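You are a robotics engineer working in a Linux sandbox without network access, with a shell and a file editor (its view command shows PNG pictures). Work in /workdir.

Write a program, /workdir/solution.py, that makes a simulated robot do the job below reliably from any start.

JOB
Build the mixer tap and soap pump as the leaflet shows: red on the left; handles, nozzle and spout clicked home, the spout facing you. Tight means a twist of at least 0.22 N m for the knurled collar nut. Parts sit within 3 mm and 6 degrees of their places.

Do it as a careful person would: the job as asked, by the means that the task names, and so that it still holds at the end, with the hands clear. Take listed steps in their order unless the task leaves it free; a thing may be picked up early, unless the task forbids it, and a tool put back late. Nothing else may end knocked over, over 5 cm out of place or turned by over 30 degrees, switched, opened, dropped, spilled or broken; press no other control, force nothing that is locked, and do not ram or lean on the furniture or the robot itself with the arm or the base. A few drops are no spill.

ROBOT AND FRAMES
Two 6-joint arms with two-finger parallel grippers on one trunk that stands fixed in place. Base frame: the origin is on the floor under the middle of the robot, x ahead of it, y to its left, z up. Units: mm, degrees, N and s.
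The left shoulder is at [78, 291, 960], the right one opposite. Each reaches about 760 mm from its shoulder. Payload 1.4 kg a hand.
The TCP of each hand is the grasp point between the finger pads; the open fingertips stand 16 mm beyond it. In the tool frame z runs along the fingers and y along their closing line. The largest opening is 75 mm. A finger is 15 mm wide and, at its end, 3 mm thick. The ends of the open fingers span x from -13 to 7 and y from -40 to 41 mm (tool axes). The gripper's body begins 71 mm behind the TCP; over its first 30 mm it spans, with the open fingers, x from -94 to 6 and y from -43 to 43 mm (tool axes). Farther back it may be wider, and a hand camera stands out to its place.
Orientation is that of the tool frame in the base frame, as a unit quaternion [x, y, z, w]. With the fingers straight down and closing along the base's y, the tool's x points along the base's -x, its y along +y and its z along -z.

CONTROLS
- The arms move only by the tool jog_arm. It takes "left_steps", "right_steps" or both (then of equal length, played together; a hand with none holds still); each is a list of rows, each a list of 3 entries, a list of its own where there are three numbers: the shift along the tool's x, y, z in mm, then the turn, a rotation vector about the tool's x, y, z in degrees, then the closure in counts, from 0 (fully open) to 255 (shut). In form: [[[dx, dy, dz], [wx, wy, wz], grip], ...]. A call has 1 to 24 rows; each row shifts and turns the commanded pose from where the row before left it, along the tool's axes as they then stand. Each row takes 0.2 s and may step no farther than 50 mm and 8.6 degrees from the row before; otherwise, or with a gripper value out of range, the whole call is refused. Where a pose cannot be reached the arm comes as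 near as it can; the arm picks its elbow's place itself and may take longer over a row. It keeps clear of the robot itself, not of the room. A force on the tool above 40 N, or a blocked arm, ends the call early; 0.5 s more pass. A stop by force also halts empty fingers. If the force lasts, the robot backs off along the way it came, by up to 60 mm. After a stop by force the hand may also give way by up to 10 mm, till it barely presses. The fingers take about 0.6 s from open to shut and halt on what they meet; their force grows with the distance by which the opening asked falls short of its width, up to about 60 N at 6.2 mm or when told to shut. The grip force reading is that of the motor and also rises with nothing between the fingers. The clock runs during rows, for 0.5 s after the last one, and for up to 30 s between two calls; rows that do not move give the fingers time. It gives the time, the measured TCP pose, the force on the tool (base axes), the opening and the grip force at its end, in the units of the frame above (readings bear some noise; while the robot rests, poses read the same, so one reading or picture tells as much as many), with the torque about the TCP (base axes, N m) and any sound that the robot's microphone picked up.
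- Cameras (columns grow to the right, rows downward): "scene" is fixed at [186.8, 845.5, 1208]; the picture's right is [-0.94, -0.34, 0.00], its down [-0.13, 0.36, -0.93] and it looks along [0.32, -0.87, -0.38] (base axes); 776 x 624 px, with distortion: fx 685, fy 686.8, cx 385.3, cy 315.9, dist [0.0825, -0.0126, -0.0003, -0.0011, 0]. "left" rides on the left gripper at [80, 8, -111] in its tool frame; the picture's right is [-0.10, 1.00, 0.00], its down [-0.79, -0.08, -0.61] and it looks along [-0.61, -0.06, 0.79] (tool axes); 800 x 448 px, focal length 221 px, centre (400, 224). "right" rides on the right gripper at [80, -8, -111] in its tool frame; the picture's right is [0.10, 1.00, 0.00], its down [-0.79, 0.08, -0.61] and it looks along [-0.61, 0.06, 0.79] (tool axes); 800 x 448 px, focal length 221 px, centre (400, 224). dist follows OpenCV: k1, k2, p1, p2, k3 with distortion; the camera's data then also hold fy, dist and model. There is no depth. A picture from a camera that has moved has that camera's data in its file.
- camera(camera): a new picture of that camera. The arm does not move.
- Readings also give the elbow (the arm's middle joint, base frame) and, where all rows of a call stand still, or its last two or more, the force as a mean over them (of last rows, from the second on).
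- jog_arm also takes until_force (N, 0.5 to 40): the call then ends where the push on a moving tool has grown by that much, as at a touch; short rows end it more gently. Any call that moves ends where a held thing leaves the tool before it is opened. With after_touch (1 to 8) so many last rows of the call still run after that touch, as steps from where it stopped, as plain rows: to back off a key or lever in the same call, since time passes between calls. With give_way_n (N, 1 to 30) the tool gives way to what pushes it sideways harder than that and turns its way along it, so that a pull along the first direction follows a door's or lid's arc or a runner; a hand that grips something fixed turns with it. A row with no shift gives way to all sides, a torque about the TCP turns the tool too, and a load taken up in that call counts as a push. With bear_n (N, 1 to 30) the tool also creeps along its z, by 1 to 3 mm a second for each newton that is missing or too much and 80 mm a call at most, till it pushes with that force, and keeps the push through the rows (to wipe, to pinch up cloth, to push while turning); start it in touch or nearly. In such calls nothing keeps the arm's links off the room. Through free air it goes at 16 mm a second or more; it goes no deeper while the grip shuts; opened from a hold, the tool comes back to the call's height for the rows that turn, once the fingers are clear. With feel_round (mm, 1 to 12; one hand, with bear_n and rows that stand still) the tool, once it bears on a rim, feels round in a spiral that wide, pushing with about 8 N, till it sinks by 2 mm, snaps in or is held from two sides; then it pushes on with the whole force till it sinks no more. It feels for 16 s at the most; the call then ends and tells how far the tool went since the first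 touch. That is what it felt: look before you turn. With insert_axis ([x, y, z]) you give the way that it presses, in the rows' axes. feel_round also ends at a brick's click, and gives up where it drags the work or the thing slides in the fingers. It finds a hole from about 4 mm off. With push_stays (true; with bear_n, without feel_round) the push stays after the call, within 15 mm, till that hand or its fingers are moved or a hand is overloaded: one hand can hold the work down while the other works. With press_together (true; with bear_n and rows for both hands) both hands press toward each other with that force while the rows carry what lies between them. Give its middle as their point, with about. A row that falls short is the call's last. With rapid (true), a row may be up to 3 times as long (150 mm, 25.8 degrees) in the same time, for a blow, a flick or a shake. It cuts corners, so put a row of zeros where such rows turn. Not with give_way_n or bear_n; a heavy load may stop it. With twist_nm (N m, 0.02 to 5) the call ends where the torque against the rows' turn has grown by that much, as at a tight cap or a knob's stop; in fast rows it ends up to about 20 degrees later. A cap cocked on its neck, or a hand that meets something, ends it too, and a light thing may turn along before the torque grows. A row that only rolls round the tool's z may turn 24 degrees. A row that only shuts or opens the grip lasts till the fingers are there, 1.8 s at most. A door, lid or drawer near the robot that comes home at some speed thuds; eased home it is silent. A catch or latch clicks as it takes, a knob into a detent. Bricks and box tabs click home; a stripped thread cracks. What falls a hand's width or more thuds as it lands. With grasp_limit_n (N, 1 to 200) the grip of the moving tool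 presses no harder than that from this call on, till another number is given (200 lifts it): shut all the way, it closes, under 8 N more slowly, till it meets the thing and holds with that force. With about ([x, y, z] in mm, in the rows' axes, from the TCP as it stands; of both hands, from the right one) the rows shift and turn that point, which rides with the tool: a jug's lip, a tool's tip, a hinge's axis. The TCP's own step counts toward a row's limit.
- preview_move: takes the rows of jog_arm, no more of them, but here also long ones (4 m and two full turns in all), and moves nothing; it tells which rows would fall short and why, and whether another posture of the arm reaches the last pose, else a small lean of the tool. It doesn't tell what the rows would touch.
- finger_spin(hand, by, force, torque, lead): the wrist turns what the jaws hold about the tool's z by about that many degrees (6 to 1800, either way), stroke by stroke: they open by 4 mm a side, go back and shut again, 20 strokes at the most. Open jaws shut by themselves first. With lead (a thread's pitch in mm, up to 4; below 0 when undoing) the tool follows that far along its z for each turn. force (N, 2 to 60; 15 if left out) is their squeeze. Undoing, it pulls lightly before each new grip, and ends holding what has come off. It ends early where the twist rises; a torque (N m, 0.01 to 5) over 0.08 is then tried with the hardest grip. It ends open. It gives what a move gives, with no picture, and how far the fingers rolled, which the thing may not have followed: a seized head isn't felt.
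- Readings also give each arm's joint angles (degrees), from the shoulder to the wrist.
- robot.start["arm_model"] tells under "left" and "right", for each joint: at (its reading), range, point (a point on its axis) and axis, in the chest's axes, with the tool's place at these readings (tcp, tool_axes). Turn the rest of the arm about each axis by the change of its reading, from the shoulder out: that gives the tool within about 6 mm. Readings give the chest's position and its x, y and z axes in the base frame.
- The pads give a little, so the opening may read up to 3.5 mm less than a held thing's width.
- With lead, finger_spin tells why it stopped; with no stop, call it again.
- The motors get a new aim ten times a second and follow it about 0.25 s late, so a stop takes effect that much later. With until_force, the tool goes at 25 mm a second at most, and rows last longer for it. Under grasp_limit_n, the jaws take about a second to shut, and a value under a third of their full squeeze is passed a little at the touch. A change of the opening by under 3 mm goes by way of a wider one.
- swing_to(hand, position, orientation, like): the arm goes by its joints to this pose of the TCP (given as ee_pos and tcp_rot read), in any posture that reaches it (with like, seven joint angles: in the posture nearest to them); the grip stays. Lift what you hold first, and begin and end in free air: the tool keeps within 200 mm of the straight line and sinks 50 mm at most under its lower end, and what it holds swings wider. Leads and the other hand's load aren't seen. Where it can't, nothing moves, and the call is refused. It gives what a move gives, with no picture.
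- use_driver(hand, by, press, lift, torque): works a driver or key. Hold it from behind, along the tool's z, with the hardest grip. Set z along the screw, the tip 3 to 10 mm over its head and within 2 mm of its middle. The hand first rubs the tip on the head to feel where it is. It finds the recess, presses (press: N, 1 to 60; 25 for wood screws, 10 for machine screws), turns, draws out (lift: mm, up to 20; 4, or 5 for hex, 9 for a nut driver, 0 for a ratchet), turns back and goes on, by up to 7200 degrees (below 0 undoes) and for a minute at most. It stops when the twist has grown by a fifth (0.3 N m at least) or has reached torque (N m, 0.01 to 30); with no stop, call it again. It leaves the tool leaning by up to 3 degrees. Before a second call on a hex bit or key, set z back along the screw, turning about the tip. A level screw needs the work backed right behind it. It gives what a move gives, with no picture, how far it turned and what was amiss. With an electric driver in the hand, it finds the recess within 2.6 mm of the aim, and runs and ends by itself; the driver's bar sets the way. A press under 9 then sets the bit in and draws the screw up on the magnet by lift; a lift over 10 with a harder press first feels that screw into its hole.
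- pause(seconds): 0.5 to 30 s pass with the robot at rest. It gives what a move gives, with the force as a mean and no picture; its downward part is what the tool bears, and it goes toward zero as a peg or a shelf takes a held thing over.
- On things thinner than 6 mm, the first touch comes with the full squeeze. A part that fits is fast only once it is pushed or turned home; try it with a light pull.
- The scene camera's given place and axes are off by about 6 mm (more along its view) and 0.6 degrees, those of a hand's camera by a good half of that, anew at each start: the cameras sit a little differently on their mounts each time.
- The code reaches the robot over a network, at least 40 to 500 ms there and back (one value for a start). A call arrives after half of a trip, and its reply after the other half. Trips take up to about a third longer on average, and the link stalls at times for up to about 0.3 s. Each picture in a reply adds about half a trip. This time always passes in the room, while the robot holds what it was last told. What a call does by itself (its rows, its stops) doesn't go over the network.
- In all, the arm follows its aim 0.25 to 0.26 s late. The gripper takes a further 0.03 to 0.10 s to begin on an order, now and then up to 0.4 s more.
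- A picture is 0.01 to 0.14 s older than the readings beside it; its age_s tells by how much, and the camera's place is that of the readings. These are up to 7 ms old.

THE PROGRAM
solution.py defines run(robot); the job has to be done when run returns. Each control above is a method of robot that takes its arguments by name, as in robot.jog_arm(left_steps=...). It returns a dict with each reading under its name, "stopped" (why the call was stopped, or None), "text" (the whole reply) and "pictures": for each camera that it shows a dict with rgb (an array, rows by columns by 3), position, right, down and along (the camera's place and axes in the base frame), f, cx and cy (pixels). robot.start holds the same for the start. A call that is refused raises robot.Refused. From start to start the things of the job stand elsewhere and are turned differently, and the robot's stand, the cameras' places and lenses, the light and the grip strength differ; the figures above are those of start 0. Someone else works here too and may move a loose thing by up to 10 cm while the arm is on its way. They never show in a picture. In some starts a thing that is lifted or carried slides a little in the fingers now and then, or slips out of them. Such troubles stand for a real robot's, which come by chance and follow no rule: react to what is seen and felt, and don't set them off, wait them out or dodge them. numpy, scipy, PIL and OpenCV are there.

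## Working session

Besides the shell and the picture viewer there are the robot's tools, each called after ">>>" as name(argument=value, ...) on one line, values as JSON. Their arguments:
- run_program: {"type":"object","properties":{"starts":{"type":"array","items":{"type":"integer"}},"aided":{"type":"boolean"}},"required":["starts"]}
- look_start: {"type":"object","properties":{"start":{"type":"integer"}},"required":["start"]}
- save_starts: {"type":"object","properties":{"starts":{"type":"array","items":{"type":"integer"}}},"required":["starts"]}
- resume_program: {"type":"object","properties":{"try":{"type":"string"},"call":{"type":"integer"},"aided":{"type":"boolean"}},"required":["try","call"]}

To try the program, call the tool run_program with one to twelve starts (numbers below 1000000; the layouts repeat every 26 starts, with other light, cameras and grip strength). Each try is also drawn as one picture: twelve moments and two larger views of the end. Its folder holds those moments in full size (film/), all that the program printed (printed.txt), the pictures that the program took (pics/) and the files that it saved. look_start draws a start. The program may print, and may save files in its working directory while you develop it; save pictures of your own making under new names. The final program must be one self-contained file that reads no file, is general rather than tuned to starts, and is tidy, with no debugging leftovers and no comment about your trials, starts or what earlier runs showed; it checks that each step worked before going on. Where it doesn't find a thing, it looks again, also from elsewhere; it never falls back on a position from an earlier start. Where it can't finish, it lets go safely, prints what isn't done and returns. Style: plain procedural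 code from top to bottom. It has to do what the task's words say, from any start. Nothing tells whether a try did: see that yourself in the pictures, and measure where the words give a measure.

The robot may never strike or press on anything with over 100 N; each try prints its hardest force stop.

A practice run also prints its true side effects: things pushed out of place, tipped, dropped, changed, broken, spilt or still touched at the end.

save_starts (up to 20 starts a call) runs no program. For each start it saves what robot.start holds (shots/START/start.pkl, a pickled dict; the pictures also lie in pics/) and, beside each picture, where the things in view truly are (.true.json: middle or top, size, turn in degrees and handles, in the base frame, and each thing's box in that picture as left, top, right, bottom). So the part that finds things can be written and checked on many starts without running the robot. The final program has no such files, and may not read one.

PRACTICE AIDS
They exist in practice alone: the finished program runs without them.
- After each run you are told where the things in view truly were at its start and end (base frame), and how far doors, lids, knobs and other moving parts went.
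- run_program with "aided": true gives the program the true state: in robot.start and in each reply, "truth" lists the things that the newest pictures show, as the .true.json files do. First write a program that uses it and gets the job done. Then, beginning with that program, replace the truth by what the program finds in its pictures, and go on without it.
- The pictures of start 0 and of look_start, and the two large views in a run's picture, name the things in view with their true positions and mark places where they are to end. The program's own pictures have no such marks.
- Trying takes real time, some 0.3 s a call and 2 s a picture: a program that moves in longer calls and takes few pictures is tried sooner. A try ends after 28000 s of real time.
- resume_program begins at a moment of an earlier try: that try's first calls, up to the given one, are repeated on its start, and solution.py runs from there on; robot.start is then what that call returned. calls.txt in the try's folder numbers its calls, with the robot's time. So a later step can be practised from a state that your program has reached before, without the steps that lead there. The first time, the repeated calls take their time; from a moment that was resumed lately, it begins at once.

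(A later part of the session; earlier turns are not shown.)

```bash
cd /workdir/dev; cat src/c_vision.py src/d_motion.py src/e_calibrate.py
```

```text
# ---------------------------------------------------------------- pictures

FOCAL, MIDDLE, SIZE = 221.1, np.array([399.5, 223.5]), np.array([800, 448])


def camera_pose(picture):
    u, _, v = np.linalg.svd(np.array([picture['right'], picture['down'], picture['along']], float).T)
    return pose(picture['position'], u @ v)


def project(camera, points):
    q = (points - camera[:3, 3]) @ camera[:3, :3]
    return q[..., :2] / np.maximum(q[..., 2:], 1) * FOCAL + MIDDLE


def pixel(image, uv):
    k = np.clip(np.round(uv), 0, SIZE - 1).astype(int)
    return image[k[..., 1], k[..., 0]]


def silhouette(camera, *clouds):
    """A mask of the clouds' convex outlines and of the picture's border."""
    mask = np.ones(SIZE[::-1], np.uint8)
    mask[2:-2, 2:-2] = 0
    for cloud in clouds:
        cv2.fillConvexPoly(mask, cv2.convexHull(np.round(project(camera, cloud)).astype(np.int32)), 1)
    return cv2.dilate(mask, np.ones((5, 5))) > 0


def make_view(hand, picture, width):
    """A hand camera's picture with the camera's pose and with masks of the gripper's body and the whole hand."""
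    arm = STATE[hand]
    joints = inverse(inv(arm['stand']) @ camera_pose(picture) @ inv(arm['given_mount']))
    rgb = cv2.GaussianBlur(np.asarray(picture['rgb'], np.float32), (0, 0), 0.6)
    red, green, blue = rgb.transpose(2, 0, 1)
    return dict(hand=hand, joints=joints, width=width, rgb=rgb, camera=true_pose(hand, joints) @ arm['mount'],
                tones=np.dstack([(red + green + blue) / 3, 2 * (red - green), 1.5 * (blue - green)]),
                body=silhouette(arm['mount'], BODY),
                mask=silhouette(arm['mount'], BODY, *finger_clouds(1, width), *finger_clouds(-1, width)))


def masked(view, mask):
    return dict({key: view[key] for key in view if isinstance(key, str)}, mask=mask)


def edge_maps(view, blur):
    """For eight directions, how clearly an edge runs across that direction at each pixel."""
    if ('maps', blur) not in view:
        smooth = cv2.GaussianBlur(view['tones'], (0, 0), 0.8)
        gx, gy = cv2.Sobel(smooth, -1, 1, 0) / 8, cv2.Sobel(smooth, -1, 0, 1) / 8
        xx, yy, xy = np.sum(gx * gx, 2), np.sum(gy * gy, 2), np.sum(gx * gy, 2)
        c, s = [cv2.GaussianBlur(m / (xx + yy + 9) * ~view['mask'], (0, 0), blur) for m in (xx - yy, 2 * xy)]
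        view['maps', blur] = np.dstack([c * np.cos(a) + s * np.sin(a) for a in np.arange(8) * np.pi / 4])
    return view['maps', blur]


def edge_samples(view, s, cover, spacing):
    """The points of a shape's outline that a view shows, with their pixels and the edges' normals there."""
    eye = view['camera'][:3, 3]
    points, directions = outline(s, eye, spacing)
    uv = project(view['camera'], points)
    run = project(view['camera'], points + 0.5 * directions) - uv
    keep = ~pixel(view['mask'], uv) & ((points - eye) @ view['camera'][:3, 2] > 20)
    keep[keep] = ~hidden(points[keep], eye, joined(s, cover))
    return points[keep], uv[keep], unit(run[keep, ::-1] * [-1, 1])


def sweep(view, s, motions, blur, spacing=3.0, cover=shape()):
    """How well the shape's outline matches the picture after each of many rigid motions."""
    points, _, normals = edge_samples(view, s, cover, spacing)
    if len(points) < 5:
        return np.zeros(len(motions))
    way = np.round(np.arctan2(normals[:, 1], normals[:, 0]) * 8 / np.pi).astype(int) % 8
    maps, scores = edge_maps(view, blur), []
    for chunk in np.array_split(inv(view['camera']) @ motions, len(motions) // 2000 + 1):
        q = points @ chunk[:, :3, :3].transpose(0, 2, 1) + chunk[:, None, :3, 3]
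        k = np.clip(np.round(q[..., :2] / np.maximum(q[..., 2:], 1) * FOCAL + MIDDLE), 0, SIZE - 1).astype(int)
        scores.append(maps[k[..., 1], k[..., 0], way].mean(1))
    return np.concatenate(scores)


def match(view, s, cover=shape()):
    """How well the shape's outline lies on the picture's edges: about 0 by chance, 1 at best."""
    return sweep(view, s, np.eye(4)[None], 0.5, 2.0, cover)[0]


def motions_in(frame, sixes):
    """Rigid motions from rows of three turns and three shifts in a frame."""
    motions = np.tile(np.eye(4), (len(sixes), 1, 1))
    motions[:, :3, :3], motions[:, :3, 3] = turn(sixes[:, :3]), sixes[:, 3:]
    return frame @ motions @ inv(frame)


def edges_near(view, uv, normals, window):
    """Offsets and weights of the picture's edges along each normal."""
    steps = np.arange(-window - 1, window + 1.01, 0.5)
    beside = np.array([-1.2, 0, 1.2])[:, None] * normals[:, None, None, ::-1] * [-1, 1]
    at = (uv[:, None, None] + steps[:, None, None] * normals[:, None, None] + beside).astype(np.float32)
    at = at.reshape(len(uv), -1, 2)
    tones = cv2.remap(view['tones'], at[..., 0], at[..., 1], cv2.INTER_LINEAR, borderMode=cv2.BORDER_REPLICATE)
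    tones = tones.reshape(len(uv), len(steps), 3, 3).mean(2)
    change = np.linalg.norm(tones[:, 2:] - tones[:, :-2], axis=2)
    a, b, c = change[:, :-2], change[:, 1:-1], change[:, 2:]
    peak = (b > a) & (b >= c) & (b > 2.5)
    return steps[2:-2] + 0.25 * (a - c) / np.minimum(a - 2 * b + c, -1e-6) * peak, peak * b / (b + 8)


def refine(views, model, T, frame, spread, windows=(4, 2.5, 2), cover=shape(), spacing=2.0, expected=None):
    """Fits a model's pose to the edges in the views.

    The pose may leave the expected one by about spread (three turns and three shifts in frame).
    Gives the pose, the share of the outline that was found, and the fit's information matrix.
    """
    expected = T if expected is None else expected
    prior = np.diag(0.6 / np.square(np.array(spread, float)))
    for window in windows:
        found, s = [], placed(model, T)
        for view in views:
            points, uv, normals = edge_samples(view, s, cover, spacing)
            if len(points):
                q = apply(inv(view['camera']), points)
                slope = FOCAL * np.c_[normals / q[:, 2:], -np.sum(normals * q[:, :2], 1) / q[:, 2] ** 2]
                slope = slope @ view['camera'][:3, :3].T @ frame[:3, :3]
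                found.append((np.c_[np.radians(np.cross(apply(inv(frame), points), slope)), slope],
                              *edges_near(view, uv, normals, window)))
        if sum(len(f[0]) for f in found) < 12:
            return T, 0.0, prior
        jacobian, offsets, weights = [np.vstack(rows) for rows in zip(*found)]
        so_far, step = gap(np.eye(4), inv(frame) @ T @ inv(expected) @ frame), np.zeros(6)
        for sigma in np.geomspace(window / 2, max(0.6, window / 5), 8):
            misses = offsets - (jacobian @ step)[:, None]
            shares = weights * np.exp(-0.5 * (misses / sigma) ** 2)
            shares /= shares.sum(1, keepdims=True) + 0.15
            information = (jacobian * shares.sum(1, keepdims=True)).T @ jacobian + prior
            step += np.linalg.solve(information, jacobian.T @ np.sum(shares * misses, 1) - prior @ (so_far + step))
        T = frame @ nudge(step) @ inv(frame) @ T
    return T, shares.sum(1).mean(), information


# ---------------------------------------------------------------- moving and looking

def read_pose(reply, hand):
    return pose(reply[hand + '_ee_pos'], Rotation.from_quat(reply[hand + '_tcp_rot']).as_matrix())


def as_true(hand, T):
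    return true_pose(hand, inverse(inv(STATE[hand]['stand']) @ T))


def tool(hand):
    """Where the tool is now."""
    return as_true(hand, read_pose(STATE['reply'], hand))


def opening(hand):
    return STATE['reply'][hand + '_gripper_width']


def closure(width):
    return int(round(np.clip(255 * (1 - width / 75), 0, 255)))


def between(A, B, mm, degrees):
    """Poses on the straight way from A to B, at most so far apart."""
    rest = gap(A, B)
    count = int(np.ceil(max(np.linalg.norm(rest[3:]) / mm, np.linalg.norm(rest[:3]) / degrees, 1e-6)))
    return [A @ nudge(rest * (i + 1) / count) for i in range(count)]


def jog(hand, poses, grip=None, still=0, **options):
    """Plays one row for each pose, then some rows that stand still. Gives the last reply."""
    arm = STATE[hand]
    arm['grip'] = arm['grip'] if grip is None else grip
    rows = []
    for T in poses:
        T = arm['stand'] @ forward(joints_for(hand, T))
        for T in between(arm['command'], T, 48, 8.4):
            step = gap(arm['command'], T)
            rows.append([step[3:].tolist(), step[:3].tolist(), arm['grip']])
            arm['command'] = T
    rows += [[[0, 0, 0], [0, 0, 0], arm['grip']]] * still
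    for first in range(0, len(rows), 24):
        STATE['reply'] = STATE['robot'].jog_arm(**{hand + '_steps': rows[first:first + 24]}, **options)
        note(hand, options)  #D
        if STATE['reply']['stopped'] or 'out of reach' in STATE['reply']['text']:
            arm['command'] = read_pose(STATE['reply'], hand)
            break
    return STATE['reply']


def move(hand, *targets, mm=35, degrees=7, **options):
    """Goes in straight lines through the targets, slowing down before the last."""
    poses = [as_true(hand, STATE[hand]['command'])]
    for target in targets:
        poses += between(poses[-1], target, mm, degrees)
    if len(poses) > 2:
        poses.insert(-1, poses[-2] @ nudge(0.7 * gap(poses[-2], poses[-1])))
    return jog(hand, poses[1:], **options)


def commanded(hand):
    return as_true(hand, STATE[hand]['command'])


def settle(hand, T, rise=10):
    """Comes down to a pose with every joint arriving from the same side, so that friction and play repeat."""
    start = true_pose(hand, joints_for(hand, shifted(T, Z * rise)) + [0.6, 0, 0, 0, -1, 1])
    way = between(commanded(hand), start, 15, 5)
    return jog(hand, way + [start, shifted(T, Z * 0.6 * rise), shifted(T, Z * 0.2 * rise), T], still=2)


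def look(hand):
    picture = STATE['robot'].camera(camera=hand)['pictures'][hand]
    view = make_view(hand, picture, opening(hand))
    keep(view, picture)  #D
    return view


# ---------------------------------------------------------------- calibration

# How far the six joint readings, the arm's foot and the tool's frame may be off.
ERROR_SPREAD = np.array([1, 2, 2, 4, 3, 3, 3, 3, 6, 60, 60, 60, 0.4, 0.4, 0.4, 1, 1, 1.0])
PLAY = np.array([0.12, 0.12, 0.12, 0.6, 0.6, 0.6])


def set_up(robot):
    STATE.clear()
    STATE.update(robot=robot, reply=robot.start, built=[], loose={})
    for hand, side in SIDE.items():
        stand = pose(np.array(robot.start['chest position']) + [60, 300 * side, 0])
        axes = dict(right=[-0.0973 * side, 0.9952, 0], down=[-0.7871, -0.0771 * side, -0.612],
                    along=[-0.6091, -0.0594 * side, 0.7909], position=[80.28, 7.8 * side, -110.55])
        STATE[hand] = dict(stand=stand, foot=stand, errors=np.zeros(18), sightings=[], grip=0,
                           given_mount=camera_pose(axes), mount=camera_pose(axes), command=read_pose(robot.start, hand))


def find_mount(hand, views):
    """Finds where the hand's camera really sits from the fingers' outline in its pictures."""
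    arm = STATE[hand]
    given, bare = arm['given_mount'], silhouette(np.eye(4))
    views = [dict(tones=view['tones'], camera=given, mask=bare) for view in views]
    fingers, span = finger_shape(hand, 75), np.arange(-15, 15.1, 1.2)
    motions = motions_in(np.eye(4), grid([0], [0], [0], span, span[4:-4], span))
    start = motions[np.argmax(sum(sweep(view, fingers, motions, 1.5) for view in views))]
    T, score, _ = refine(views, fingers, start, given, [0.5] * 3 + [6] * 3, (4, 3, 2, 2), expected=np.eye(4))
    say('mount', hand, gap(given, inv(T) @ given), round(score, 2))  #D
    if score < 0.55:
        raise Unfinished(f'the {hand} camera does not show its fingers')
    arm['mount'] = inv(T) @ given


def assembly():
    return joined(TAP, *STATE['built'])


def sight_tap(view, cover=shape(), rough=False):
    """Corrects a view's camera pose by the tap's outline and keeps it as a sighting. Tells if that worked."""
    tap, T, windows, spread = assembly(), np.eye(4), (5, 3, 2, 2), [1.5] * 3 + [5] * 3
    if rough:
        span = np.arange(-7, 7.1)
        motions = motions_in(view['camera'], grid(span, span, span, [0], [0], [0]))
        T, windows, spread = motions[np.argmax(sweep(view, tap, motions, 2, 8))], (10, 7, 5, 3, 2, 2), [6] * 3 + [20] * 3
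    T, _, information = refine([view], tap, T, view['camera'], spread, windows, cover, 3.0)
    score = match(dict(view, camera=inv(T) @ view['camera']), tap, cover)
    say('   tap', view['hand'], gap(view['camera'], inv(T) @ view['camera']), round(score, 2))  #D
    if score < 0.35:
        return False
    view['camera'] = inv(T) @ view['camera']
    doubt = 4 * np.linalg.inv(information) + np.diag(PLAY ** 2)
    STATE[view['hand']]['sightings'].append((view['joints'], view['camera'], np.linalg.inv(np.linalg.cholesky(doubt))))
    return True


def fit_errors(hand):
    """Fits the errors of the arm's readings to all its sightings of the tap."""
    arm = STATE[hand]

    def misses(errors):
        return np.concatenate([weight @ gap(camera, true_pose(hand, joints, errors) @ arm['mount'])
                               for joints, camera, weight in arm['sightings']] + [errors / ERROR_SPREAD])

    arm['errors'] = least_squares(misses, arm['errors'], loss='soft_l1', f_scale=2, x_scale=ERROR_SPREAD,
                                  max_nfev=12).x


def search_tap(view):
    """The tap's pose in a view whose camera pose is in the robot's base frame, or None."""
    found = []
    edge_maps(view, 3)
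    for x, y, z in grid([480, 600], [-140, 0, 140], [775, 800, 825]):
        middle, span = pose((x, y, z)), np.arange(-72, 73, 6)
        motions = motions_in(middle, grid([0], [0], np.arange(-16, 17, 4), span, span, [0]))
        seen = dict(view, camera=inv(middle) @ view['camera'])
        scores = sweep(seen, TAP, inv(middle) @ motions @ middle, 3, 12)
        found.append((scores.max(), motions[scores.argmax()] @ middle))
    best, best_score = None, 0.4
    edge_maps(view, 0.5)
    for _, T in sorted(found, key=lambda f: -f[0])[:6]:
        seen = dict(view, camera=inv(T) @ view['camera'])
        fix = refine([seen], TAP, np.eye(4), np.eye(4), [5] * 3 + [25] * 3, (12, 9, 7, 5, 4, 3, 2, 2), spacing=3.0)[0]
        seen['camera'] = inv(T @ fix) @ view['camera']
        score = match(seen, TAP) * np.all(np.abs(project(seen['camera'], grid([0], [-200, 110], [0])) - MIDDLE) < MIDDLE)
        say(round(score, 2), end=' ')  #D
        if score > best_score:
            best, best_score = T @ fix, score
    say('search', view['hand'], None if best is None else gap(np.eye(4), best), round(best_score, 2))  #D
    return best


def park(hand):
    arm = STATE[hand]
    move(hand, arm['foot'] @ pose((190, 70 * SIDE[hand], 50), aim(20 * SIDE[hand], 15)))


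def calibrate(hand):
    """Finds the tap, then looks at it from several postures to learn the errors of the arm's readings."""
    arm, side = STATE[hand], SIDE[hand]
    for x, y, z, heading in ((400, 100, 1030, -15), (400, 0, 1030, 0), (380, 220, 1040, -35), (430, -80, 1030, -15)):
        move(hand, pose((x, y * side, z), aim(heading * side, 25)), grip=0, still=2)
        view = look(hand)
        tap = search_tap(view)
        if tap is not None:
            break
    else:
        raise Unfinished('the tap was not found')
    seen_from = inv(tap) @ view['camera']
    arm['foot'] = inv(pose(tap[:3, 3], turn(Z * heading_of(tap[:3, 0])))) @ arm['stand']
    view['camera'], views = seen_from, [view]
    sight_tap(view)
    fit_errors(hand)
    for x, y, z, heading, tilt, lean in CALIBRATION_POSES:
        T = pose((x, y * side, z), aim(heading * side, tilt) @ turn(X * lean * side))
        if reachable(hand, T):
            move(hand, T, still=2)
            views.append(look(hand))
            if sight_tap(views[-1], rough=len(arm['sightings']) < 4):
                fit_errors(hand)
    if len(arm['sightings']) < 5:
        raise Unfinished(f'the {hand} camera lost sight of the tap')
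    find_mount(hand, views[::2])
    fit_errors(hand)
    say('errors', hand, arm['errors'])  #D


CALIBRATION_POSES = ((-70, 70, 170, -15, 35, 0), (-40, 0, 150, 15, 40, 0), (-40, 140, 160, -70, 30, 0),
                     (-130, 60, 140, -10, 10, 0), (-150, 200, 130, -45, 25, 15), (-10, 260, 200, -65, 45, -15),
                     (-150, -60, 170, 25, 30, -10), (-30, 75, 130, -25, 35, 0))
```

```bash
cd /workdir/dev; cat src/f_plan.py src/g_handle.py src/dbg.py
```

```text
# ---------------------------------------------------------------- keeping clear

# The table, the deck's legs and the leaflet on its stand.
TABLE_TOP = box((-300, -900, -200), (700, 900, TABLE))
FURNITURE = joined(*[box((-60, y - 20, TABLE), (60, y + 20, -25)) for y in (96, -115)],
                   *[box((-82, y - 12, TABLE), (82, y + 12, TABLE + 5)) for y in (96, -115)],
                   *[box((151, y - 20, TABLE), (315, y + 20, 0)) for y in (149, -199)], box((139, -239, 0), (335, 189, 15)),
                   placed(box((0, -235, 0), (12, 185, 310)), pose((140, 0, 15), turn(Y * 31))))


def arm_shape(hand):
    """The room that a hand, its camera and its forearm take up now."""
    T, spread = tool(hand), opening(hand) / 2
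    elbow = apply(STATE[hand]['foot'] @ inv(STATE[hand]['stand']), STATE['reply'][hand + '_elbow'])
    fingers, body, wrist, stalk, camera = apply(T, [[0, 0, 18], [-44, 0, -65], [-44, 0, -250], [0, 0, -125], [110, 0, -120]])
    return joined(rod([fingers, body, wrist, elbow], [spread + 8, 68, 50, 50]), rod([stalk, camera], [20, 28]))


def things(without=None):
    loose = [placed(part['shape'], part['pose']) for part in STATE['loose'].values() if part is not without]
    return joined(FURNITURE, assembly(), *loose)


def obstacles(hand):
    return joined(TABLE_TOP, things(), arm_shape(OTHER[hand]))


def clearances(hand, poses, width, room):
    """At each pose, how near the fingers come to the shape, and how near the rest of the hand."""
    balls, radii = hand_balls(hand, width)
    gaps = distances(np.vstack([apply(T, balls) for T in poses]), room).reshape(len(poses), -1) - radii
    return gaps[:, radii == 0].min(1), gaps[:, radii > 0].min(1)


def clearance(hand, poses, width, room, load=None):
    """How near the hand, and the points of its load, come to the shape at these poses."""
    balls, radii = hand_balls(hand, width)
    if load is not None:
        balls, radii = np.vstack([balls, load]), np.r_[radii, np.zeros(len(load))]
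    return np.min(distances(np.vstack([apply(T, balls) for T in poses]), room) - np.tile(radii, len(poses)))


def drawn_in(hand, T, height):
    """T raised to a height and drawn toward the arm's foot until the arm reaches it."""
    T = shifted(T, Z * max(0, height - T[2, 3]))
    for _ in range(30):
        if reachable(hand, T, elbow=34):
            break
        T = shifted(T, turn(Z * outward(hand, T[:3, 3])) @ X * -10)
    return T


def travel(hand, goal, load=None, width=None, room=None, margin=18, **options):
    """Goes to a pose by the lowest way that keeps the hand and its load clear."""
    if np.linalg.norm(gap(commanded(hand), tool(hand))[3:]) > 4:
        STATE[hand]['command'] = read_pose(STATE['reply'], hand)
    start, width = tool(hand), opening(hand) if width is None else width
    room = obstacles(hand) if room is None else room
    ends = [clearance(hand, [T], width, room, load) - 1.5 for T in (start, goal)]
    best = None
    for height in (-100, 20, 60, 100, 140, 180, 220, 260, 300):
        stops = [start, drawn_in(hand, start, height), drawn_in(hand, goal, height), goal]
        legs = [between(A, B, 15, 6) for A, B in zip(stops, stops[1:])]
        if all(reachable(hand, T, elbow=26) for leg in legs for T in leg[::2]):
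            spare = min(clearance(hand, leg, width, room, load) - min(margin, need)
                        for leg, need in zip(legs, (ends[0], margin, ends[1])))
            if best is None or spare > best[0]:
                best = spare, stops[1:]
            if spare >= 0:
                break
    say('   travel', goal[:3, 3], 'height', height, None if best is None else round(best[0], 1), np.round(ends, 1))  #D
    if best is None or best[0] < -12:
        raise Unfinished(f'the {hand} arm has no clear way')
    stops = [B for A, B in zip([start] + best[1], best[1]) if np.abs(gap(A, B)).max() > 0.5]
    return move(hand, *stops, **options) if stops else STATE['reply']


def go_home(hand):
    arm = STATE[hand]
    travel(hand, arm['foot'] @ pose((190, 70 * SIDE[hand], 50), aim(20 * SIDE[hand], 15)))


def watch(hand, point):
    """Brings a hand's camera to where it best sees how far a point is from the other hand."""
    mount, room = STATE[hand]['mount'], obstacles(hand)
    ahead = turn(Z * heading_of(tool(OTHER[hand])[:3, 1])) @ -Y
    screen = joined(assembly(), arm_shape(OTHER[hand]))
    own = silhouette(mount, BODY, *finger_clouds(1, 0), *finger_clouds(-1, 0))
    landmarks = np.vstack([grid([-60, 60], np.linspace(-215, 125, 6), [0]), grid([-22, 22], [-75, 0, 75], [0, 30, 60])])
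    options = []
    for around, far, climb, aside, tilt in grid(np.arange(50, 101, 12.5), [130, 160, 195, 235, 290, 350], [18, 28, 38],
                                                [0, 20, 35, 48], [20, 35, 50]):
        heading = heading_of(ahead) - SIDE[hand] * around
        eye = point - turn(Z * heading) @ turn(Y * climb) @ X * far
        axes = aim(heading + SIDE[hand] * aside, tilt)
        T = pose(eye - axes @ mount[:3, 3], axes)
        uv = project(T @ mount, [point, point + ahead, point + Z * 30, point - Z * 30])
        seen = np.mean(~pixel(own, project(T @ mount, landmarks)))
        if np.all(np.abs(uv - MIDDLE) < MIDDLE - 45) and seen > 0.25:
            sharpness = abs(np.linalg.det([uv[1] - uv[0], unit(uv[2] - uv[0])]))
            options.append((sharpness * (1 - climb / 120) * min(seen, 0.6), T))
    around = point + np.outer([-25, 0, 25], ahead)
    for score, T in sorted(options, key=lambda option: -option[0]):
        if (reachable(hand, T, elbow=36) and not pixel(own, project(T @ mount, around)).any()
                and not hidden(around, (T @ mount)[:3, 3], screen).any() and clearance(hand, [T], 0, room) > 25):
            say('   watch', round(score, 2), (T @ mount)[:3, 3])  #D
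            return travel(hand, T, width=0, grip=255, still=2)
    raise Unfinished(f'the {hand} camera cannot get a side view')


# ---------------------------------------------------------------- picking and placing

PAD, CORNER = np.array([0.5, 0, 14]), np.array([7, 0, 17.5])


def grip_on(part, side, tilt):
    """The tool's pose in the part's frame for a grip from a side."""
    axes = aim(side, tilt)
    return pose(Z * (part['corner'] + (axes @ (PAD - CORNER))[2]) - axes @ PAD, axes)


def wide(part):
    return min(75, part['width'] + 18)


def ease(hand, part, poses, lift):
    """How well the hand can work at each tool pose and above it; -inf where it cannot."""
    values = np.full(len(poses), -np.inf)
    off = np.array([wrap(heading_of(T[:3, 1]) - 90 - outward(hand, T[:3, 3])) for T in poses])
    good = [i for i, T in enumerate(poses) if abs(off[i]) < 110 and reachable(hand, T, 33)
            and reachable(hand, shifted(T, Z * lift), 33)]
    if good:
        poses = [poses[i] for i in good]
        fingers, rest = clearances(hand, poses, wide(part), things(part))
        rest = np.minimum(rest, clearances(hand, poses, wide(part), TABLE_TOP)[1])
        value = np.minimum(fingers, 8) + np.minimum(rest, 20) / 2 - np.abs(off[good]) / 15
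        values[good] = np.where((fingers > 0.5) & (rest > 4), value, -np.inf)
    return values


def grip_table(hand, part, T, lift, turns=(0,)):
    """For each side and tilt of a grip on the part at pose T: the ease at its best turn, and that turn."""
    headings = sorted({(side + by) % 360 for side in part['sides'] for by in turns})
    poses = [T @ grip_on(part, heading, tilt) for heading in headings for tilt in part['tilts']]
    values = dict(zip(headings, ease(hand, part, poses, lift).reshape(len(headings), -1)))
    table = np.array([[values[(side + by) % 360] for by in turns] for side in part['sides']])
    return table.max(1), np.array(turns)[table.argmax(1)]


def best_grip(part, start, end, goal):
    """Of the grips in two tables, the best for both: its ease, the grip and the part's pose at the goal."""
    tilts = np.array(part['tilts'])
    total = start[0] + end[0] - np.abs(tilts - 30) / 4
    side, tilt = np.unravel_index(total.argmax(), total.shape)
    return total[side, tilt], grip_on(part, part['sides'][side], tilts[tilt]), goal @ pose(axes=turn(Z * end[1][side, tilt]))


def free_spots(part):
    """Places on the table in front of the deck, those with the most room first."""
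    spots = grid(np.arange(-200, -109, 22), np.arange(-200, 201, 25), [TABLE])
    room = np.minimum(distances(spots + Z * 10, things(part)), 90)
    return spots[np.argsort(-room + np.abs(spots[:, 1]) / 10 + np.abs(spots[:, 0] + 160) / 10)]


def plan(part, goal, lift):
    """The next move of a part on its way to a goal: the hand, its grip, where to put the part and if that is the goal."""
    ends = {hand: grip_table(hand, part, goal, lift, part['turns']) for hand in SIDE}
    starts = {hand: grip_table(hand, part, part['pose'], part['lift'] + 15) for hand in SIDE}
    for values, _ in ends.values():
        values[:, np.array(part['tilts']) > max(42, part['tilts'][0])] = -np.inf
    value, grip, place, hand = max(((*best_grip(part, starts[h], ends[h], goal), h) for h in SIDE), key=lambda o: o[0])
    if value > -np.inf:
        return hand, grip, place, True
    best = (-np.inf,)
    for spot in free_spots(part)[:40:4]:
        for yaw in (0,) if len(part['turns']) > 4 else range(0, 360 // len(part['turns']), 30):
            T = pose(spot, turn(Z * yaw))
            onward = max(best_grip(part, grip_table(h, part, T, part['lift'] + 15), ends[h], goal)[0] for h in SIDE)
            for hand in SIDE if onward > -np.inf else ():
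                if starts[hand][0].max() > -np.inf:
                    value, grip, place = best_grip(part, starts[hand], grip_table(hand, part, T, 40, part['turns']), T)
                    best = max(best, (value + onward, hand, grip, place), key=lambda option: option[0])
        if best[0] > 45:
            break
    if best[0] == -np.inf:
        raise Unfinished(f"no way was found to bring the {part['name']} to its place")
    return *best[1:], False


def surface_points(s):
    return np.vstack([outline(s, eye, 6.0)[0] for eye in (X * 900, Y * 900)])


def locate(view, part, span=8.0, cover=shape()):
    """Fits the pose of a standing part near where it is thought to be. Gives the pose and how well it matches."""
    T, steps = part['pose'], np.arange(-span, span + 0.1, 1.0)
    frame, cover = pose(T[:3, 3]), joined(cover, box((-900, -900, -300), (900, 900, part['floor'] - 0.5)))
    yaws = np.arange(-12, 13, 3) if len(part['turns']) <= 4 else [0]
    motions = motions_in(frame, grid([0], [0], yaws, steps, steps, [0]))
    start = motions[np.argmax(sweep(view, placed(part['shape'], T), motions, 1.0, 1.5, cover))] @ T
    T = refine([view], part['shape'], start, frame, [0.1, 0.1, 20 if len(yaws) > 1 else 0.01, 20, 20, 0.1],
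               (3, 2.5, 2, 2), cover, 1.0, expected=T)[0]
    return pose(T[:3, 3], turn(Z * heading_of(T[:3, 0]))), match(view, placed(part['shape'], T), cover)


def crossing(sights, height):
    """The point nearest to some lines of sight, each given by two points, and to a height."""
    normal, right = np.outer(Z, Z) / 6, Z * height / 6
    for weight, (eye, point) in zip(range(1, 9), sights):
        across = weight * (np.eye(3) - np.outer(unit(point - eye), unit(point - eye)))
        normal, right = normal + across, right + across @ point
    return np.linalg.solve(normal, right)


def tool_in(view):
    return view['camera'] @ inv(STATE[view['hand']]['mount'])


def own_view(hand, part):
    """A picture by the hand that holds the part, with the camera's pose corrected by the tap."""
    view = look(hand)
    if not sight_tap(view, placed(part['shape'], tool(hand) @ part['held'])):
        raise Unfinished(f'the {hand} camera lost sight of the tap')
    return view


def side_view(hand, part):
    """A picture of the held part by the other hand, with the gripper and its nearer finger masked."""
    view, T = look(OTHER[hand]), tool(hand)
    near = np.sign(apply(inv(T), view['camera'][:3, 3])[1])
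    clouds = [apply(T, cloud) for cloud in [BODY] + finger_clouds(near, opening(hand))]
    view = masked(view, view['mask'] | silhouette(view['camera'], *clouds))
    if not sight_tap(view, placed(part['shape'], T @ part['held'])):
        raise Unfinished(f'the {OTHER[hand]} camera lost sight of the tap')
    return view


def measure_held(hand, part):
    """Finds how the part sits in the fingers from both hands' pictures. Gives its pose and how well it matches."""
    own = own_view(hand, part)
    views, T = [masked(own, own['body']), side_view(hand, part)], tool_in(own)
    guess, cover = T @ part['held'], assembly()
    frame = pose(apply(T, PAD), turn(Z * (heading_of(T[:3, 1]) - 90)))
    span = np.arange(-7, 7.1)
    motions = motions_in(frame, grid([0], span * min(2, 70 / part['corner']), [0], span, [0], span))
    start = motions[np.argmax(sum(sweep(view, placed(part['shape'], guess), motions, 1, 1.5, cover) for view in views))]
    spread = [1, 6, 4 if len(part['turns']) <= 4 else 0.01, 5, 1, 5]
    found = refine(views, part['shape'], start @ guess, frame, spread, (3, 2.5, 2, 2), cover, 1.0, expected=guess)[0]
    scores = [match(view, placed(part['shape'], found), cover) for view in views]
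    say('   held', gap(frame, found @ inv(guess) @ frame), np.round(scores, 2), 'at', found[:3, 3], found[:2, 2] * 57.3)  #D
    STATE.setdefault('fits', []).append(dict(kind=part['kind'], pose=found, views=[(v['call'], v['camera']) for v in views]))  #D
    part['held'] = inv(T) @ found
    return found, min(scores)


def holding(hand, part):
    return abs(opening(hand) + 2 - part['width']) < 3.5


def shut(hand):
    for force in (7, 25, 200):
        jog(hand, [], grip=255, still=2, grasp_limit_n=force)


def overlook(hand, part, grip):
    """A pose over a grip from which the hand's camera looks steeply down on the whole part."""
    T, room, mount = part['pose'] @ grip, obstacles(hand), STATE[hand]['mount']
    ahead, options = np.cross(T[:3, 1], Z), []
    points = apply(part['pose'], grid([-12, 12], [-12, 12], [0, part['corner']]))
    for up, by, lean in grid([100, 75, 50], np.arange(-30, 51, 10), [0, 10, 20]):
        over = shifted(T, Z * up + ahead * by) @ pose(axes=turn(Y * lean))
        sight = unit(points.mean(0) - (over @ mount)[:3, 3])
        inside = np.min(MIDDLE - np.abs(project(over @ mount, points) - MIDDLE))
        options.append((np.degrees(np.arcsin(-sight[2])) - up / 5 - lean / 2 + 2 * min(inside - 30, 0), over))
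    for _, over in sorted(options, key=lambda option: -option[0]):
        if reachable(hand, over) and clearance(hand, [over], wide(part), room) > 12:
            return over
    return shifted(T, Z * 45)


def pick(hand, part, grip):
    travel(hand, overlook(hand, part, grip), grip=closure(wide(part)), still=2)
    sights, middle = [], Z * (part['corner'] + 4)
    height = part['pose'][2, 3] + middle[2]
    for lift in (28, 0):
        view = look(hand)
        T, score = locate(view, part, 8 if lift else 4)
        sights.append((view['camera'][:3, 3], T[:3, 3] + middle))
        T[:3, 3] = crossing(sights, height) - middle
        say('   locate', T[:3, 3] - part['pose'][:3, 3], round(heading_of(T[:3, 0]) - heading_of(part['pose'][:3, 0]), 1), round(score, 2))  #D
        part['pose'] = T
        goal = shifted(T @ grip, Z * lift)
        if lift:
            move(hand, shifted(goal, Z * 25))
            settle(hand, goal)
        else:
            move(hand, goal @ inv(tool(hand)) @ commanded(hand), mm=12, still=2)
    if np.linalg.norm(gap(goal, tool(hand))[3:]) > 2:
        move(hand, goal @ inv(tool(hand)) @ commanded(hand), still=2)
    shut(hand)
    if not holding(hand, part):
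        raise Unfinished('no grip')
    part['held'] = inv(tool(hand)) @ part['pose']
    part['held'][1, 3] = 0
    del STATE['loose'][part['name']]
    move(hand, shifted(commanded(hand), Z * part['lift']), mm=12)
    check_held(hand, part)


def check_held(hand, part):
    if not holding(hand, part):
        raise Unfinished(f"the {part['name']} was dropped")


def carry(hand, part, T):
    travel(hand, T @ inv(part['held']), load=apply(part['held'], surface_points(part['shape'])))
    check_held(hand, part)


def push_of(hand):
    return np.array(STATE['reply'].get(hand + '_mean force', STATE['reply'][hand + '_force']))


def lower(hand, depth, limit=5):
    """Lowers the tool step by step by a depth or until something bears it. Gives what is left of the depth."""
    floor = tool(hand)[2, 3] - depth
    for step in (4, 4) + (6,) * 14:
        left = tool(hand)[2, 3] - floor
        if left < 0.8:
            break
        move(hand, shifted(commanded(hand), -Z * min(step, left)), mm=2, still=2)
        if push_of(hand)[2] > limit:
            break
    return tool(hand)[2, 3] - floor


def ease_off(hand):
    if push_of(hand)[2] > 3:
        move(hand, shifted(commanded(hand), Z * push_of(hand)[2] / 3), still=1)


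def release(hand, part, rise=30):
    jog(hand, [], grip=closure(min(75, part['width'] + 12)), still=3)
    move(hand, shifted(commanded(hand), Z * rise), mm=12, still=2)


def set_down(hand, part, place):
    carry(hand, part, shifted(place, Z * 25))
    move(hand, shifted(place, Z * 5) @ inv(part['held']), mm=10, still=2)
    check_held(hand, part)
    lower(hand, 12, 3)
    ease_off(hand)
    T = tool(hand) @ part['held']
    part.update(pose=pose(np.r_[T[:2, 3], TABLE], turn(Z * heading_of(T[:3, 0]))), floor=TABLE)
    release(hand, part)
    STATE['loose'][part['name']] = part


def fetch(part, goal, lift):
    """Gets the part into a hand with a grip that suits its goal, if need be by way of the table."""
    for _ in range(4):
        mover, grip, place, direct = plan(part, goal, lift)
        say('PLAN', part['name'], mover, direct, place[:3, 3], heading_of((part['pose'] @ grip)[:3, 1]) - 90, heading_of((place @ grip)[:3, 1]) - 90, np.degrees(np.arccos(-grip[2, 2])))  #D
        go_home(OTHER[mover])
        pick(mover, part, grip)
        if direct:
            return mover, place
        set_down(mover, part, place)
    raise Unfinished(f"the {part['name']} could not be gripped for its place")


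def bring(hand, part, seat, mouth):
    """Holds the part in line with its seat, just over the height at which it meets it. Gives its pose."""
    goal = pose(np.r_[seat[:2, 3], mouth + 4], seat[:3, :3])
    carry(hand, part, shifted(goal, Z * 17))
    watch(OTHER[hand], goal[:3, 3] + Z * 10)
    settle(hand, shifted(goal, Z * 7) @ inv(part['held']))
    check_held(hand, part)
    return line_up(hand, part, goal, measure_held(hand, part)[0])


def line_up(hand, part, goal, now, rounds=6, tolerance=0.45):
    """Steers the held part from its measured pose to a goal, by what the hand's camera sees of the tap."""
    for attempt in range(rounds):
        miss = gap(goal, now)
        say('   miss', miss)  #D
        if attempt and np.hypot(*miss[3:5]) < tolerance + 0.05 * attempt and np.hypot(*miss[:2]) < 1:
            break
        if np.abs(miss).max() > 25:
            raise Unfinished('the part is far off')
        share = 1 if attempt < 2 else 0.7
        settle(hand, now @ nudge(share * gap(now, goal)) @ inv(now) @ commanded(hand))
        now = tool_in(own_view(hand, part)) @ part['held']
    return now


def note(hand, options):  #D
    r = STATE['reply']; STATE['calls'] = STATE.get('calls', 0) + 1  #D
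    STATE.setdefault('log', []).append(dict({k: v for k, v in r.items() if k != 'pictures'}, hand=hand, options=options, true=tool(hand), command=STATE[hand]['command'], call=STATE['calls']))  #D
    T = tool(hand); extra = [l for l in r['text'].split('\n') if not l.startswith(('time_s', 'left_', 'right_', 'chest', 'truth', 'left joints', 'right joints'))]  #D
    say(' ', STATE['calls'], hand[0], r['time_s'], T[:3, 3].round(1), 'h%.0f t%.1f' % (heading_of(T[:3, 1]) - 90, np.degrees(np.arccos(-T[2, 2]))), 'lag', gap(STATE[hand]['command'], read_pose(r, hand))[3:].round(1), 'F', r.get(hand + '_mean force', r[hand + '_force']), 'M', r[hand + '_moment'], 'w', r[hand + '_gripper_width'], r[hand + '_finger_force'], options or '', r['stopped'] or '', ' | '.join(extra)[:300])  #D
def keep(view, picture):  #D
    STATE['calls'] = STATE.get('calls', 0) + 1; view['call'] = STATE['calls']  #D
    STATE.setdefault('views', []).append(dict(call=STATE['calls'], tag=STATE.get('tag'), hand=view['hand'], joints=view['joints'], width=view['width'], camera=view['camera'], picture=dict(picture, rgb=None), png=cv2.imencode('.png', np.asarray(picture['rgb']))[1]))  #D
def dump(name='state.pkl'):  #D
    pickle.dump({k: v for k, v in STATE.items() if k != 'robot' and (name == 'state.pkl' or k not in ('views', 'log'))} | {'reply': {k: v for k, v in STATE['reply'].items() if k != 'pictures'}, 'start_truth': STATE['robot'].start.get('truth')}, open(name, 'wb'))  #D
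def say(*a, **k):  #D
    if 'robot' in STATE and hasattr(STATE['robot'], 'jog_arm'):  #D
        with open('log.txt', 'a') as f: print(*a, **k, file=f)  #D
    else: print(*a, **k)  #D
def resume(robot, path):  #D
    STATE.clear(); STATE.update(pickle.load(open(path, 'rb'))); STATE.update(robot=robot, views=[], log=[])  #D
def mark(name):  #D
    dump('mark_%s.pkl' % name); say('MARK', name, STATE.get('calls'))  #D
```

```bash
cd /workdir/dev; cat xlib.py x8.py; cat vw.py v5.py v4.py sim0.py lay.py
```

```text
O = np.array([540, 15, 795.])
def from_truth(truth):
    for k, t in truth.items():
        if k[0] == 'soap pump flange': O[1] = t['centre'][1] + 290
    for k, t in truth.items():
        kind = k[0].split()[-1]
        c = np.array(t['centre']) - O; c[2] = t['foot_top_z'][0] - O[2]; yaw = t['yaw'] - 90
        if kind == 'nozzle': c = c - turn(Z * yaw) @ X * 21.5
        if kind in KINDS and kind != 'spout':
            name = k[0].split()[0] + ' ' + kind if kind in ('cartridge', 'handle') else kind
            while name in STATE['loose']: name += '2'
            STATE['loose'][name] = dict(KINDS[kind], kind=kind, name=name, floor=c[2] + {'flange': 22.8, 'pump': 52.6}.get(kind, 0), pose=pose(c, turn(Z * yaw)))
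    STATE['loose']['rack'] = dict(shape=RACK, pose=pose((-100, -290, TABLE)))
    STATE['loose']['spout'] = dict(KINDS['spout'], kind='spout', name='spout', floor=-14, pose=pose((-24, -292, -59), turn(Z * -40)))


def step(name, xy, seat, mouth, yaw=0, let=True):
    part = STATE['loose'][name]; STATE['tag'] = name; say('STEP', name)
    goal = pose((*xy, seat), turn(Z * yaw))
    hand, place = fetch(part, shifted(goal, Z * 3), mouth - seat + 25)
    now = bring(hand, part, place, mouth); tell(part['kind']); STATE['part'] = part; STATE['now'] = now; mark(name.replace(' ', '_'))
    left = lower(hand, now[2, 3] - seat); say('   BASE', round(seat + left, 1)); tell(part['kind'])
    part['pose'] = pose((*xy, seat), place[:3, :3])
    if let:
        ease_off(hand); release(hand, part); look(hand); tell(part['kind'])
        STATE['built'].append(placed(part['shape'], goal)); mark(name.replace(' ', '_') + '_done')
    return hand, part


SURVEY = {'left': [(-130, 200, 150, 0, 15), (0, 230, 130, -10, 30), (-150, 40, 150, 30, 15), (-20, 330, 130, -45, 30)],
          'right': [(-130, -330, 180, 0, 15), (-60, -430, 120, -10, 20), (-160, -130, 150, -30, 15), (-150, -420, 140, 40, 15)]}
def start_aided(robot):
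    set_up(robot)
    truth = {}
    def collect(r):
        for t in r.get('truth', []):
            if 'centre' in t: truth[t['name'], tuple(t['centre'])] = t
    collect(robot.start)
    for h in SIDE: park(h)
    for h in SIDE:
        STATE['tag'] = 'cal'; calibrate(h); collect(STATE['reply']); STATE['tag'] = 'survey'
        move(h, shifted(tool(h), Z * 70 - X * 110))
        for x, y, z, heading, tilt in SURVEY[h]:
            T = pose((x, y, z), aim(heading, tilt))
            if reachable(h, T): move(h, T, still=2); look(h); collect(STATE['reply'])
        park(h)
    from_truth(truth); STATE['truth'] = truth; mark('calibrated')


def tell(name):
    for t in STATE['reply'].get('truth', []):
        if name in t['name'] and 'centre' in t and min(np.hypot(*(np.array(t['centre']) - O - tool(h)[:3, 3])[:2]) for h in SIDE) < 90: say('      TRUTH', t['name'], np.array(t['centre']) - O, 'tilt', t.get('tilt'), 'yaw', t.get('yaw'), np.array(t['foot_top_z']) - O[2])


def twist(hand, axis):
    return STATE['reply'][hand + '_moment'][2] + np.cross(tool(hand)[:3, 3] - axis, push_of(hand))[2] / 1000


def arc(T, point, start, end, step=8.2):
    return [swung(T, point, a) for a in np.linspace(start, end, int(abs(end - start) / step) + 2)[1:]]


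def tighten(hand, nut, axis, top):
    height = 58
    go_home(OTHER[hand])
    middle = outward(hand, axis); span = 60
    at = lambda: heading_of(commanded(hand)[:3, 1]) - 90 - middle
    jog(hand, arc(commanded(hand), axis, 0, -span - at()), still=2)
    for stroke in range(15):
        T = pose((*axis[:2], height + 1)) @ grip_on(nut, middle, 30)
        jog(hand, [commanded(hand)] + arc(T, axis, at(), span), grip=closure(55), still=0)
        jog(hand, [], grip=255, still=1, grasp_limit_n=25)
        r = jog(hand, arc(T, axis, span, -span), twist_nm=0.12)
        say('   twist', stroke, round(twist(hand, axis), 2)); tell('nut')
        height = max(52, height - 0.5)
        if r['stopped'] and stroke > 8: break
    T = pose((*axis[:2], height + 1)) @ grip_on(nut, middle, 30)
    jog(hand, [commanded(hand)] + arc(T, axis, at(), 25), grip=closure(55), still=1)
    jog(hand, [], grip=255, still=2, grasp_limit_n=25); jog(hand, [], grip=255, still=2, grasp_limit_n=200); mark('seated')
    for i in range(22):
        r = jog(hand, [swung(commanded(hand), axis, -3)], still=2 * (i % 2)); say('   TWIST', i, round(twist(hand, axis), 2)); tell('nut')
        if twist(hand, axis) > top or 'crack' in r['text']: break
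    jog(hand, [], still=6); say('   TWIST rest', round(twist(hand, axis), 2))
    release(hand, nut, 45)


def press(hand, part, limit=30):
    for _ in range(9):
        move(hand, shifted(commanded(hand), -Z * 2.5), mm=1.5, still=2); tell(part['kind'])
        if push_of(hand)[2] > limit or 'click' in STATE['reply']['text']: break
    ease_off(hand); tell(part['kind'])
    move(hand, shifted(commanded(hand), Z * 3), still=2); say('   PULL'); tell(part['kind']); move(hand, shifted(commanded(hand), -Z * 3), still=2)


def swivel(part):
    hand, seat = 'left', part['pose']
    for h in SIDE: go_home(h)
    STATE['loose']['spout'] = part
    yaw = heading_of(seat[:3, 0]); best = None
    for side, tilt in grid(np.arange(-180, -119, 10), [35, 40, 45, 50, 55]):
        T = seat @ pose((110.8, 0, 136), aim(side, tilt)) @ pose((2, 0, -10))
        way = [T] + arc(T, seat[:3, 3], 0, 180 - yaw)
        n = next((i for i, T in enumerate(way) if not reachable(hand, T, 33)), len(way))
        if n and (best is None or n > len(best)): best = way[:n]; say('   swivel', side, tilt, n, len(way))
    back = lambda T: shifted(T, np.cross(T[:3, 1], Z) * -40)
    travel(hand, back(best[0]), grip=closure(55), width=55, still=2); sight_tap(look(hand))
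    move(hand, best[0], mm=12, still=2); look(hand)
    jog(hand, [], grip=255, still=2, grasp_limit_n=10); tell('spout')
    jog(hand, best[1:6], still=2); tell('spout'); jog(hand, best[6:], still=2); tell('spout')
    jog(hand, [], grip=closure(55), still=2); move(hand, back(commanded(hand)), mm=12, still=2); sight_tap(look(hand)); tell('spout')


def run(robot):
    red = [t['centre'][:2] for t in robot.start['truth'] if t['name'] == 'red tap cartridge'][0]
    which = WHICH[tuple(red)]
    def valve(colour, y, top):
        step(colour + ' cartridge', (0, y), 36, 61.4)
        hand, part = step('nut', (0, y), 56, 87, let=False); ease_off(hand)
        if hand != ('left' if y > 0 else 'right'):
            release(hand, part, 45); go_home(hand); hand = OTHER[hand]
            T = pose((0, y, 59)) @ grip_on(part, outward(hand, (0, y)) - 59, 30)
            travel(hand, shifted(T, Z * 45), grip=closure(58), still=1); move(hand, T, mm=12, still=1)
        tighten(hand, part, np.array([0, y, 60.]), top)
        STATE['built'].append(placed(NUT, pose((0, y, 52))))
        step('shroud', (0, y), 50, 87)
        hand, part = step(colour + ' handle', (0, y), 72, 87, let=False); press(hand, part); release(hand, part); look(hand); look(OTHER[hand]); tell('handle')
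    def soap():
        step('flange', (0, -170), -22.6, 0); step('pump', (0, -170), -30.6, 21.4)
        hand, part = step('nozzle', (0, -170), 30, 48.4, yaw=180, let=False); press(hand, part); release(hand, part); look(hand); look(OTHER[hand]); tell('nozzle')
    def spout():
        step('bush', (0, 0), 36.2, 62.2); step('ring', (0, 0), 62.2, 71.2)
        hand, part = step('spout', (0, 0), 28, 75.3, let=False); press(hand, part)
        jog(hand, [], grip=closure(40), still=3); move(hand, shifted(commanded(hand), np.cross(tool(hand)[:3, 1], Z) * -40), mm=12, still=2); look(hand); look(OTHER[hand]); tell('spout')
        mark('spout_in'); swivel(part)
    try:
        start_aided(robot)
        if which == 0: valve('red', 75, 0.6)
        if which == 1: valve('blue', -75, 2.5)
        if which == 2: soap()
        if which == 3:
            step('flange', (0, -170), -22.6, 0); step('pump', (0, -170), -30.6, 21.4); spout()
    except Unfinished as error:
        print(error); say('FAILED', error)
        for h in SIDE: look(h)
    finally:
        dump()

WHICH = {(323.0, 335.0): 0, (343.0, 328.0): 0, (359.0, 297.0): 1, (422.0, 376.0): 1, (417.0, 112.0): 1, (396.0, 209.0): 2, (427.0, 213.0): 2, (359.0, 356.0): 3, (372.0, 226.0): 3, (436.0, 374.0): 3}
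from lib import *
def load(run):
    S=pickle.load(open(f'/workdir/runs/{run}/state.pkl','rb')); STATE.clear(); STATE.update(S); return S
def rgb_of(v): return cv2.imdecode(v['png'],1)
def view_of(v): return make_view(v['hand'],dict(v['picture'],rgb=rgb_of(v)),v['width'])
def virtual(rgb,cam,P,half,px=500,gam=.7):
    """upright virtual camera looking at P; half = half field in mm. returns image and projector"""
    e=cam[:3,3]; z=unit(P-e); x=unit(np.cross(z,Z)); y=np.cross(z,x); f=px/2/half*np.linalg.norm(P-e)
    g=(grid(np.arange(px),np.arange(px))-(px-1)/2)/f
    uv=project(cam,e+100*(z+g[:,1:]*x+g[:,:1]*y)).reshape(px,px,2).astype(np.float32)
    im=cv2.remap((255*(rgb/255.)**gam).astype(np.uint8),uv[...,0],uv[...,1],cv2.INTER_CUBIC)[...,::-1].copy()
    def pr(Q):
        q=(np.asarray(Q,float)-e)@np.c_[x,y,z]; return q[...,:2]/q[...,2:]*f+(px-1)/2
    return im,pr
def dots(im,uv,c=(255,255,0),r=1):
    for u in uv: cv2.circle(im,tuple(np.round(u*16).astype(int)),int(16*r),c,-1,cv2.LINE_AA,4)
def sheet(ims,cols,out='/workdir/pics/a.png'):
    ims=list(ims)
    while len(ims)%cols: ims.append(np.zeros_like(ims[0]))
    cv2.imwrite(out,np.vstack([np.hstack(ims[i:i+cols]) for i in range(0,len(ims),cols)]))
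def label(im,s,y=15): cv2.putText(im,str(s),(4,y),0,.5,(0,255,255),1,cv2.LINE_AA); return im
O=np.array([540,15,796.])
_load=load
def load(run):
    S=_load(run)
    for s in STATE['built']:
        if s['boxes'].ndim==2: s['boxes']=np.zeros((0,4,4))
    return S
from vw import *
import sys
# v5.py run:call ...  full pictures with the assembly outline
ims=[]
for a in sys.argv[1:]:
    run,cs=a.split(':'); S=load(run)
    for v in S['views']:
        if str(v['call']) in cs.split(','):
            im=(255*(rgb_of(v)/255.)**.75).astype(np.uint8)[...,::-1].copy()
            ims.append(label(im,f"{run} {v['call']} {v['hand']}"))
sheet(ims,min(2,len(ims)))
from vw import *
import sys
# v4.py half run:call ...   zoom near the fingertips
half=float(sys.argv[1]); ims=[]
for a in sys.argv[2:]:
    run,cs=a.split(':'); S=load(run)
    for v in S['views']:
        if str(v['call']) in cs.split(','):
            T=v['camera']@inv(S[v['hand']]['mount'])
            im,pr=virtual(rgb_of(v),v['camera'],apply(T,[0,0,14])-Z*25,half,400)
            ims.append(label(im,f"{run} {v['call']}"))
sheet(ims,min(4,len(ims)))
from vw import *
from lay import layout
import xl
def fake(s):
    L=layout(s); xl.STATE=STATE
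    r=pickle.load(open(f'/workdir/shots/{s}/start.pkl','rb'))
    set_up(type('R',(),dict(start=r))()); xl.from_truth(L)
    for h in SIDE: STATE[h]['foot']=shifted(STATE[h]['stand'],-xl.O)
import json,glob,numpy as np
def layout(s):
    out={}
    for f in glob.glob(f'/workdir/shots/{s}/pics/*.true.json'):
        for t in json.load(open(f))['things']:
            if 'centre' in t: out[t['name'],tuple(t['centre'])]=t
    return out
if __name__=='__main__':
    for s in range(26):
        L=layout(s); oy=[t['centre'][1]+290 for t in L.values() if t['name']=='soap pump flange'][0]
        f=lambda n:[(int(t['centre'][0]-540),int(t['centre'][1]-oy),int((t['yaw']+45)%90-45)) for t in L.values() if t['name']==n]
        print(s,'blue',f('blue cross handle'),'red',f('red cross handle'),'shr',[x[:2] for x in f('valve shroud')],'noz',[(int(t['centre'][0]-540),int(t['centre'][1]-oy),int(t['yaw']-90)) for t in L.values() if t['name']=='soap nozzle'],len(L), sorted({k[0] for k in L if 'leaf' in k[0]}))
```

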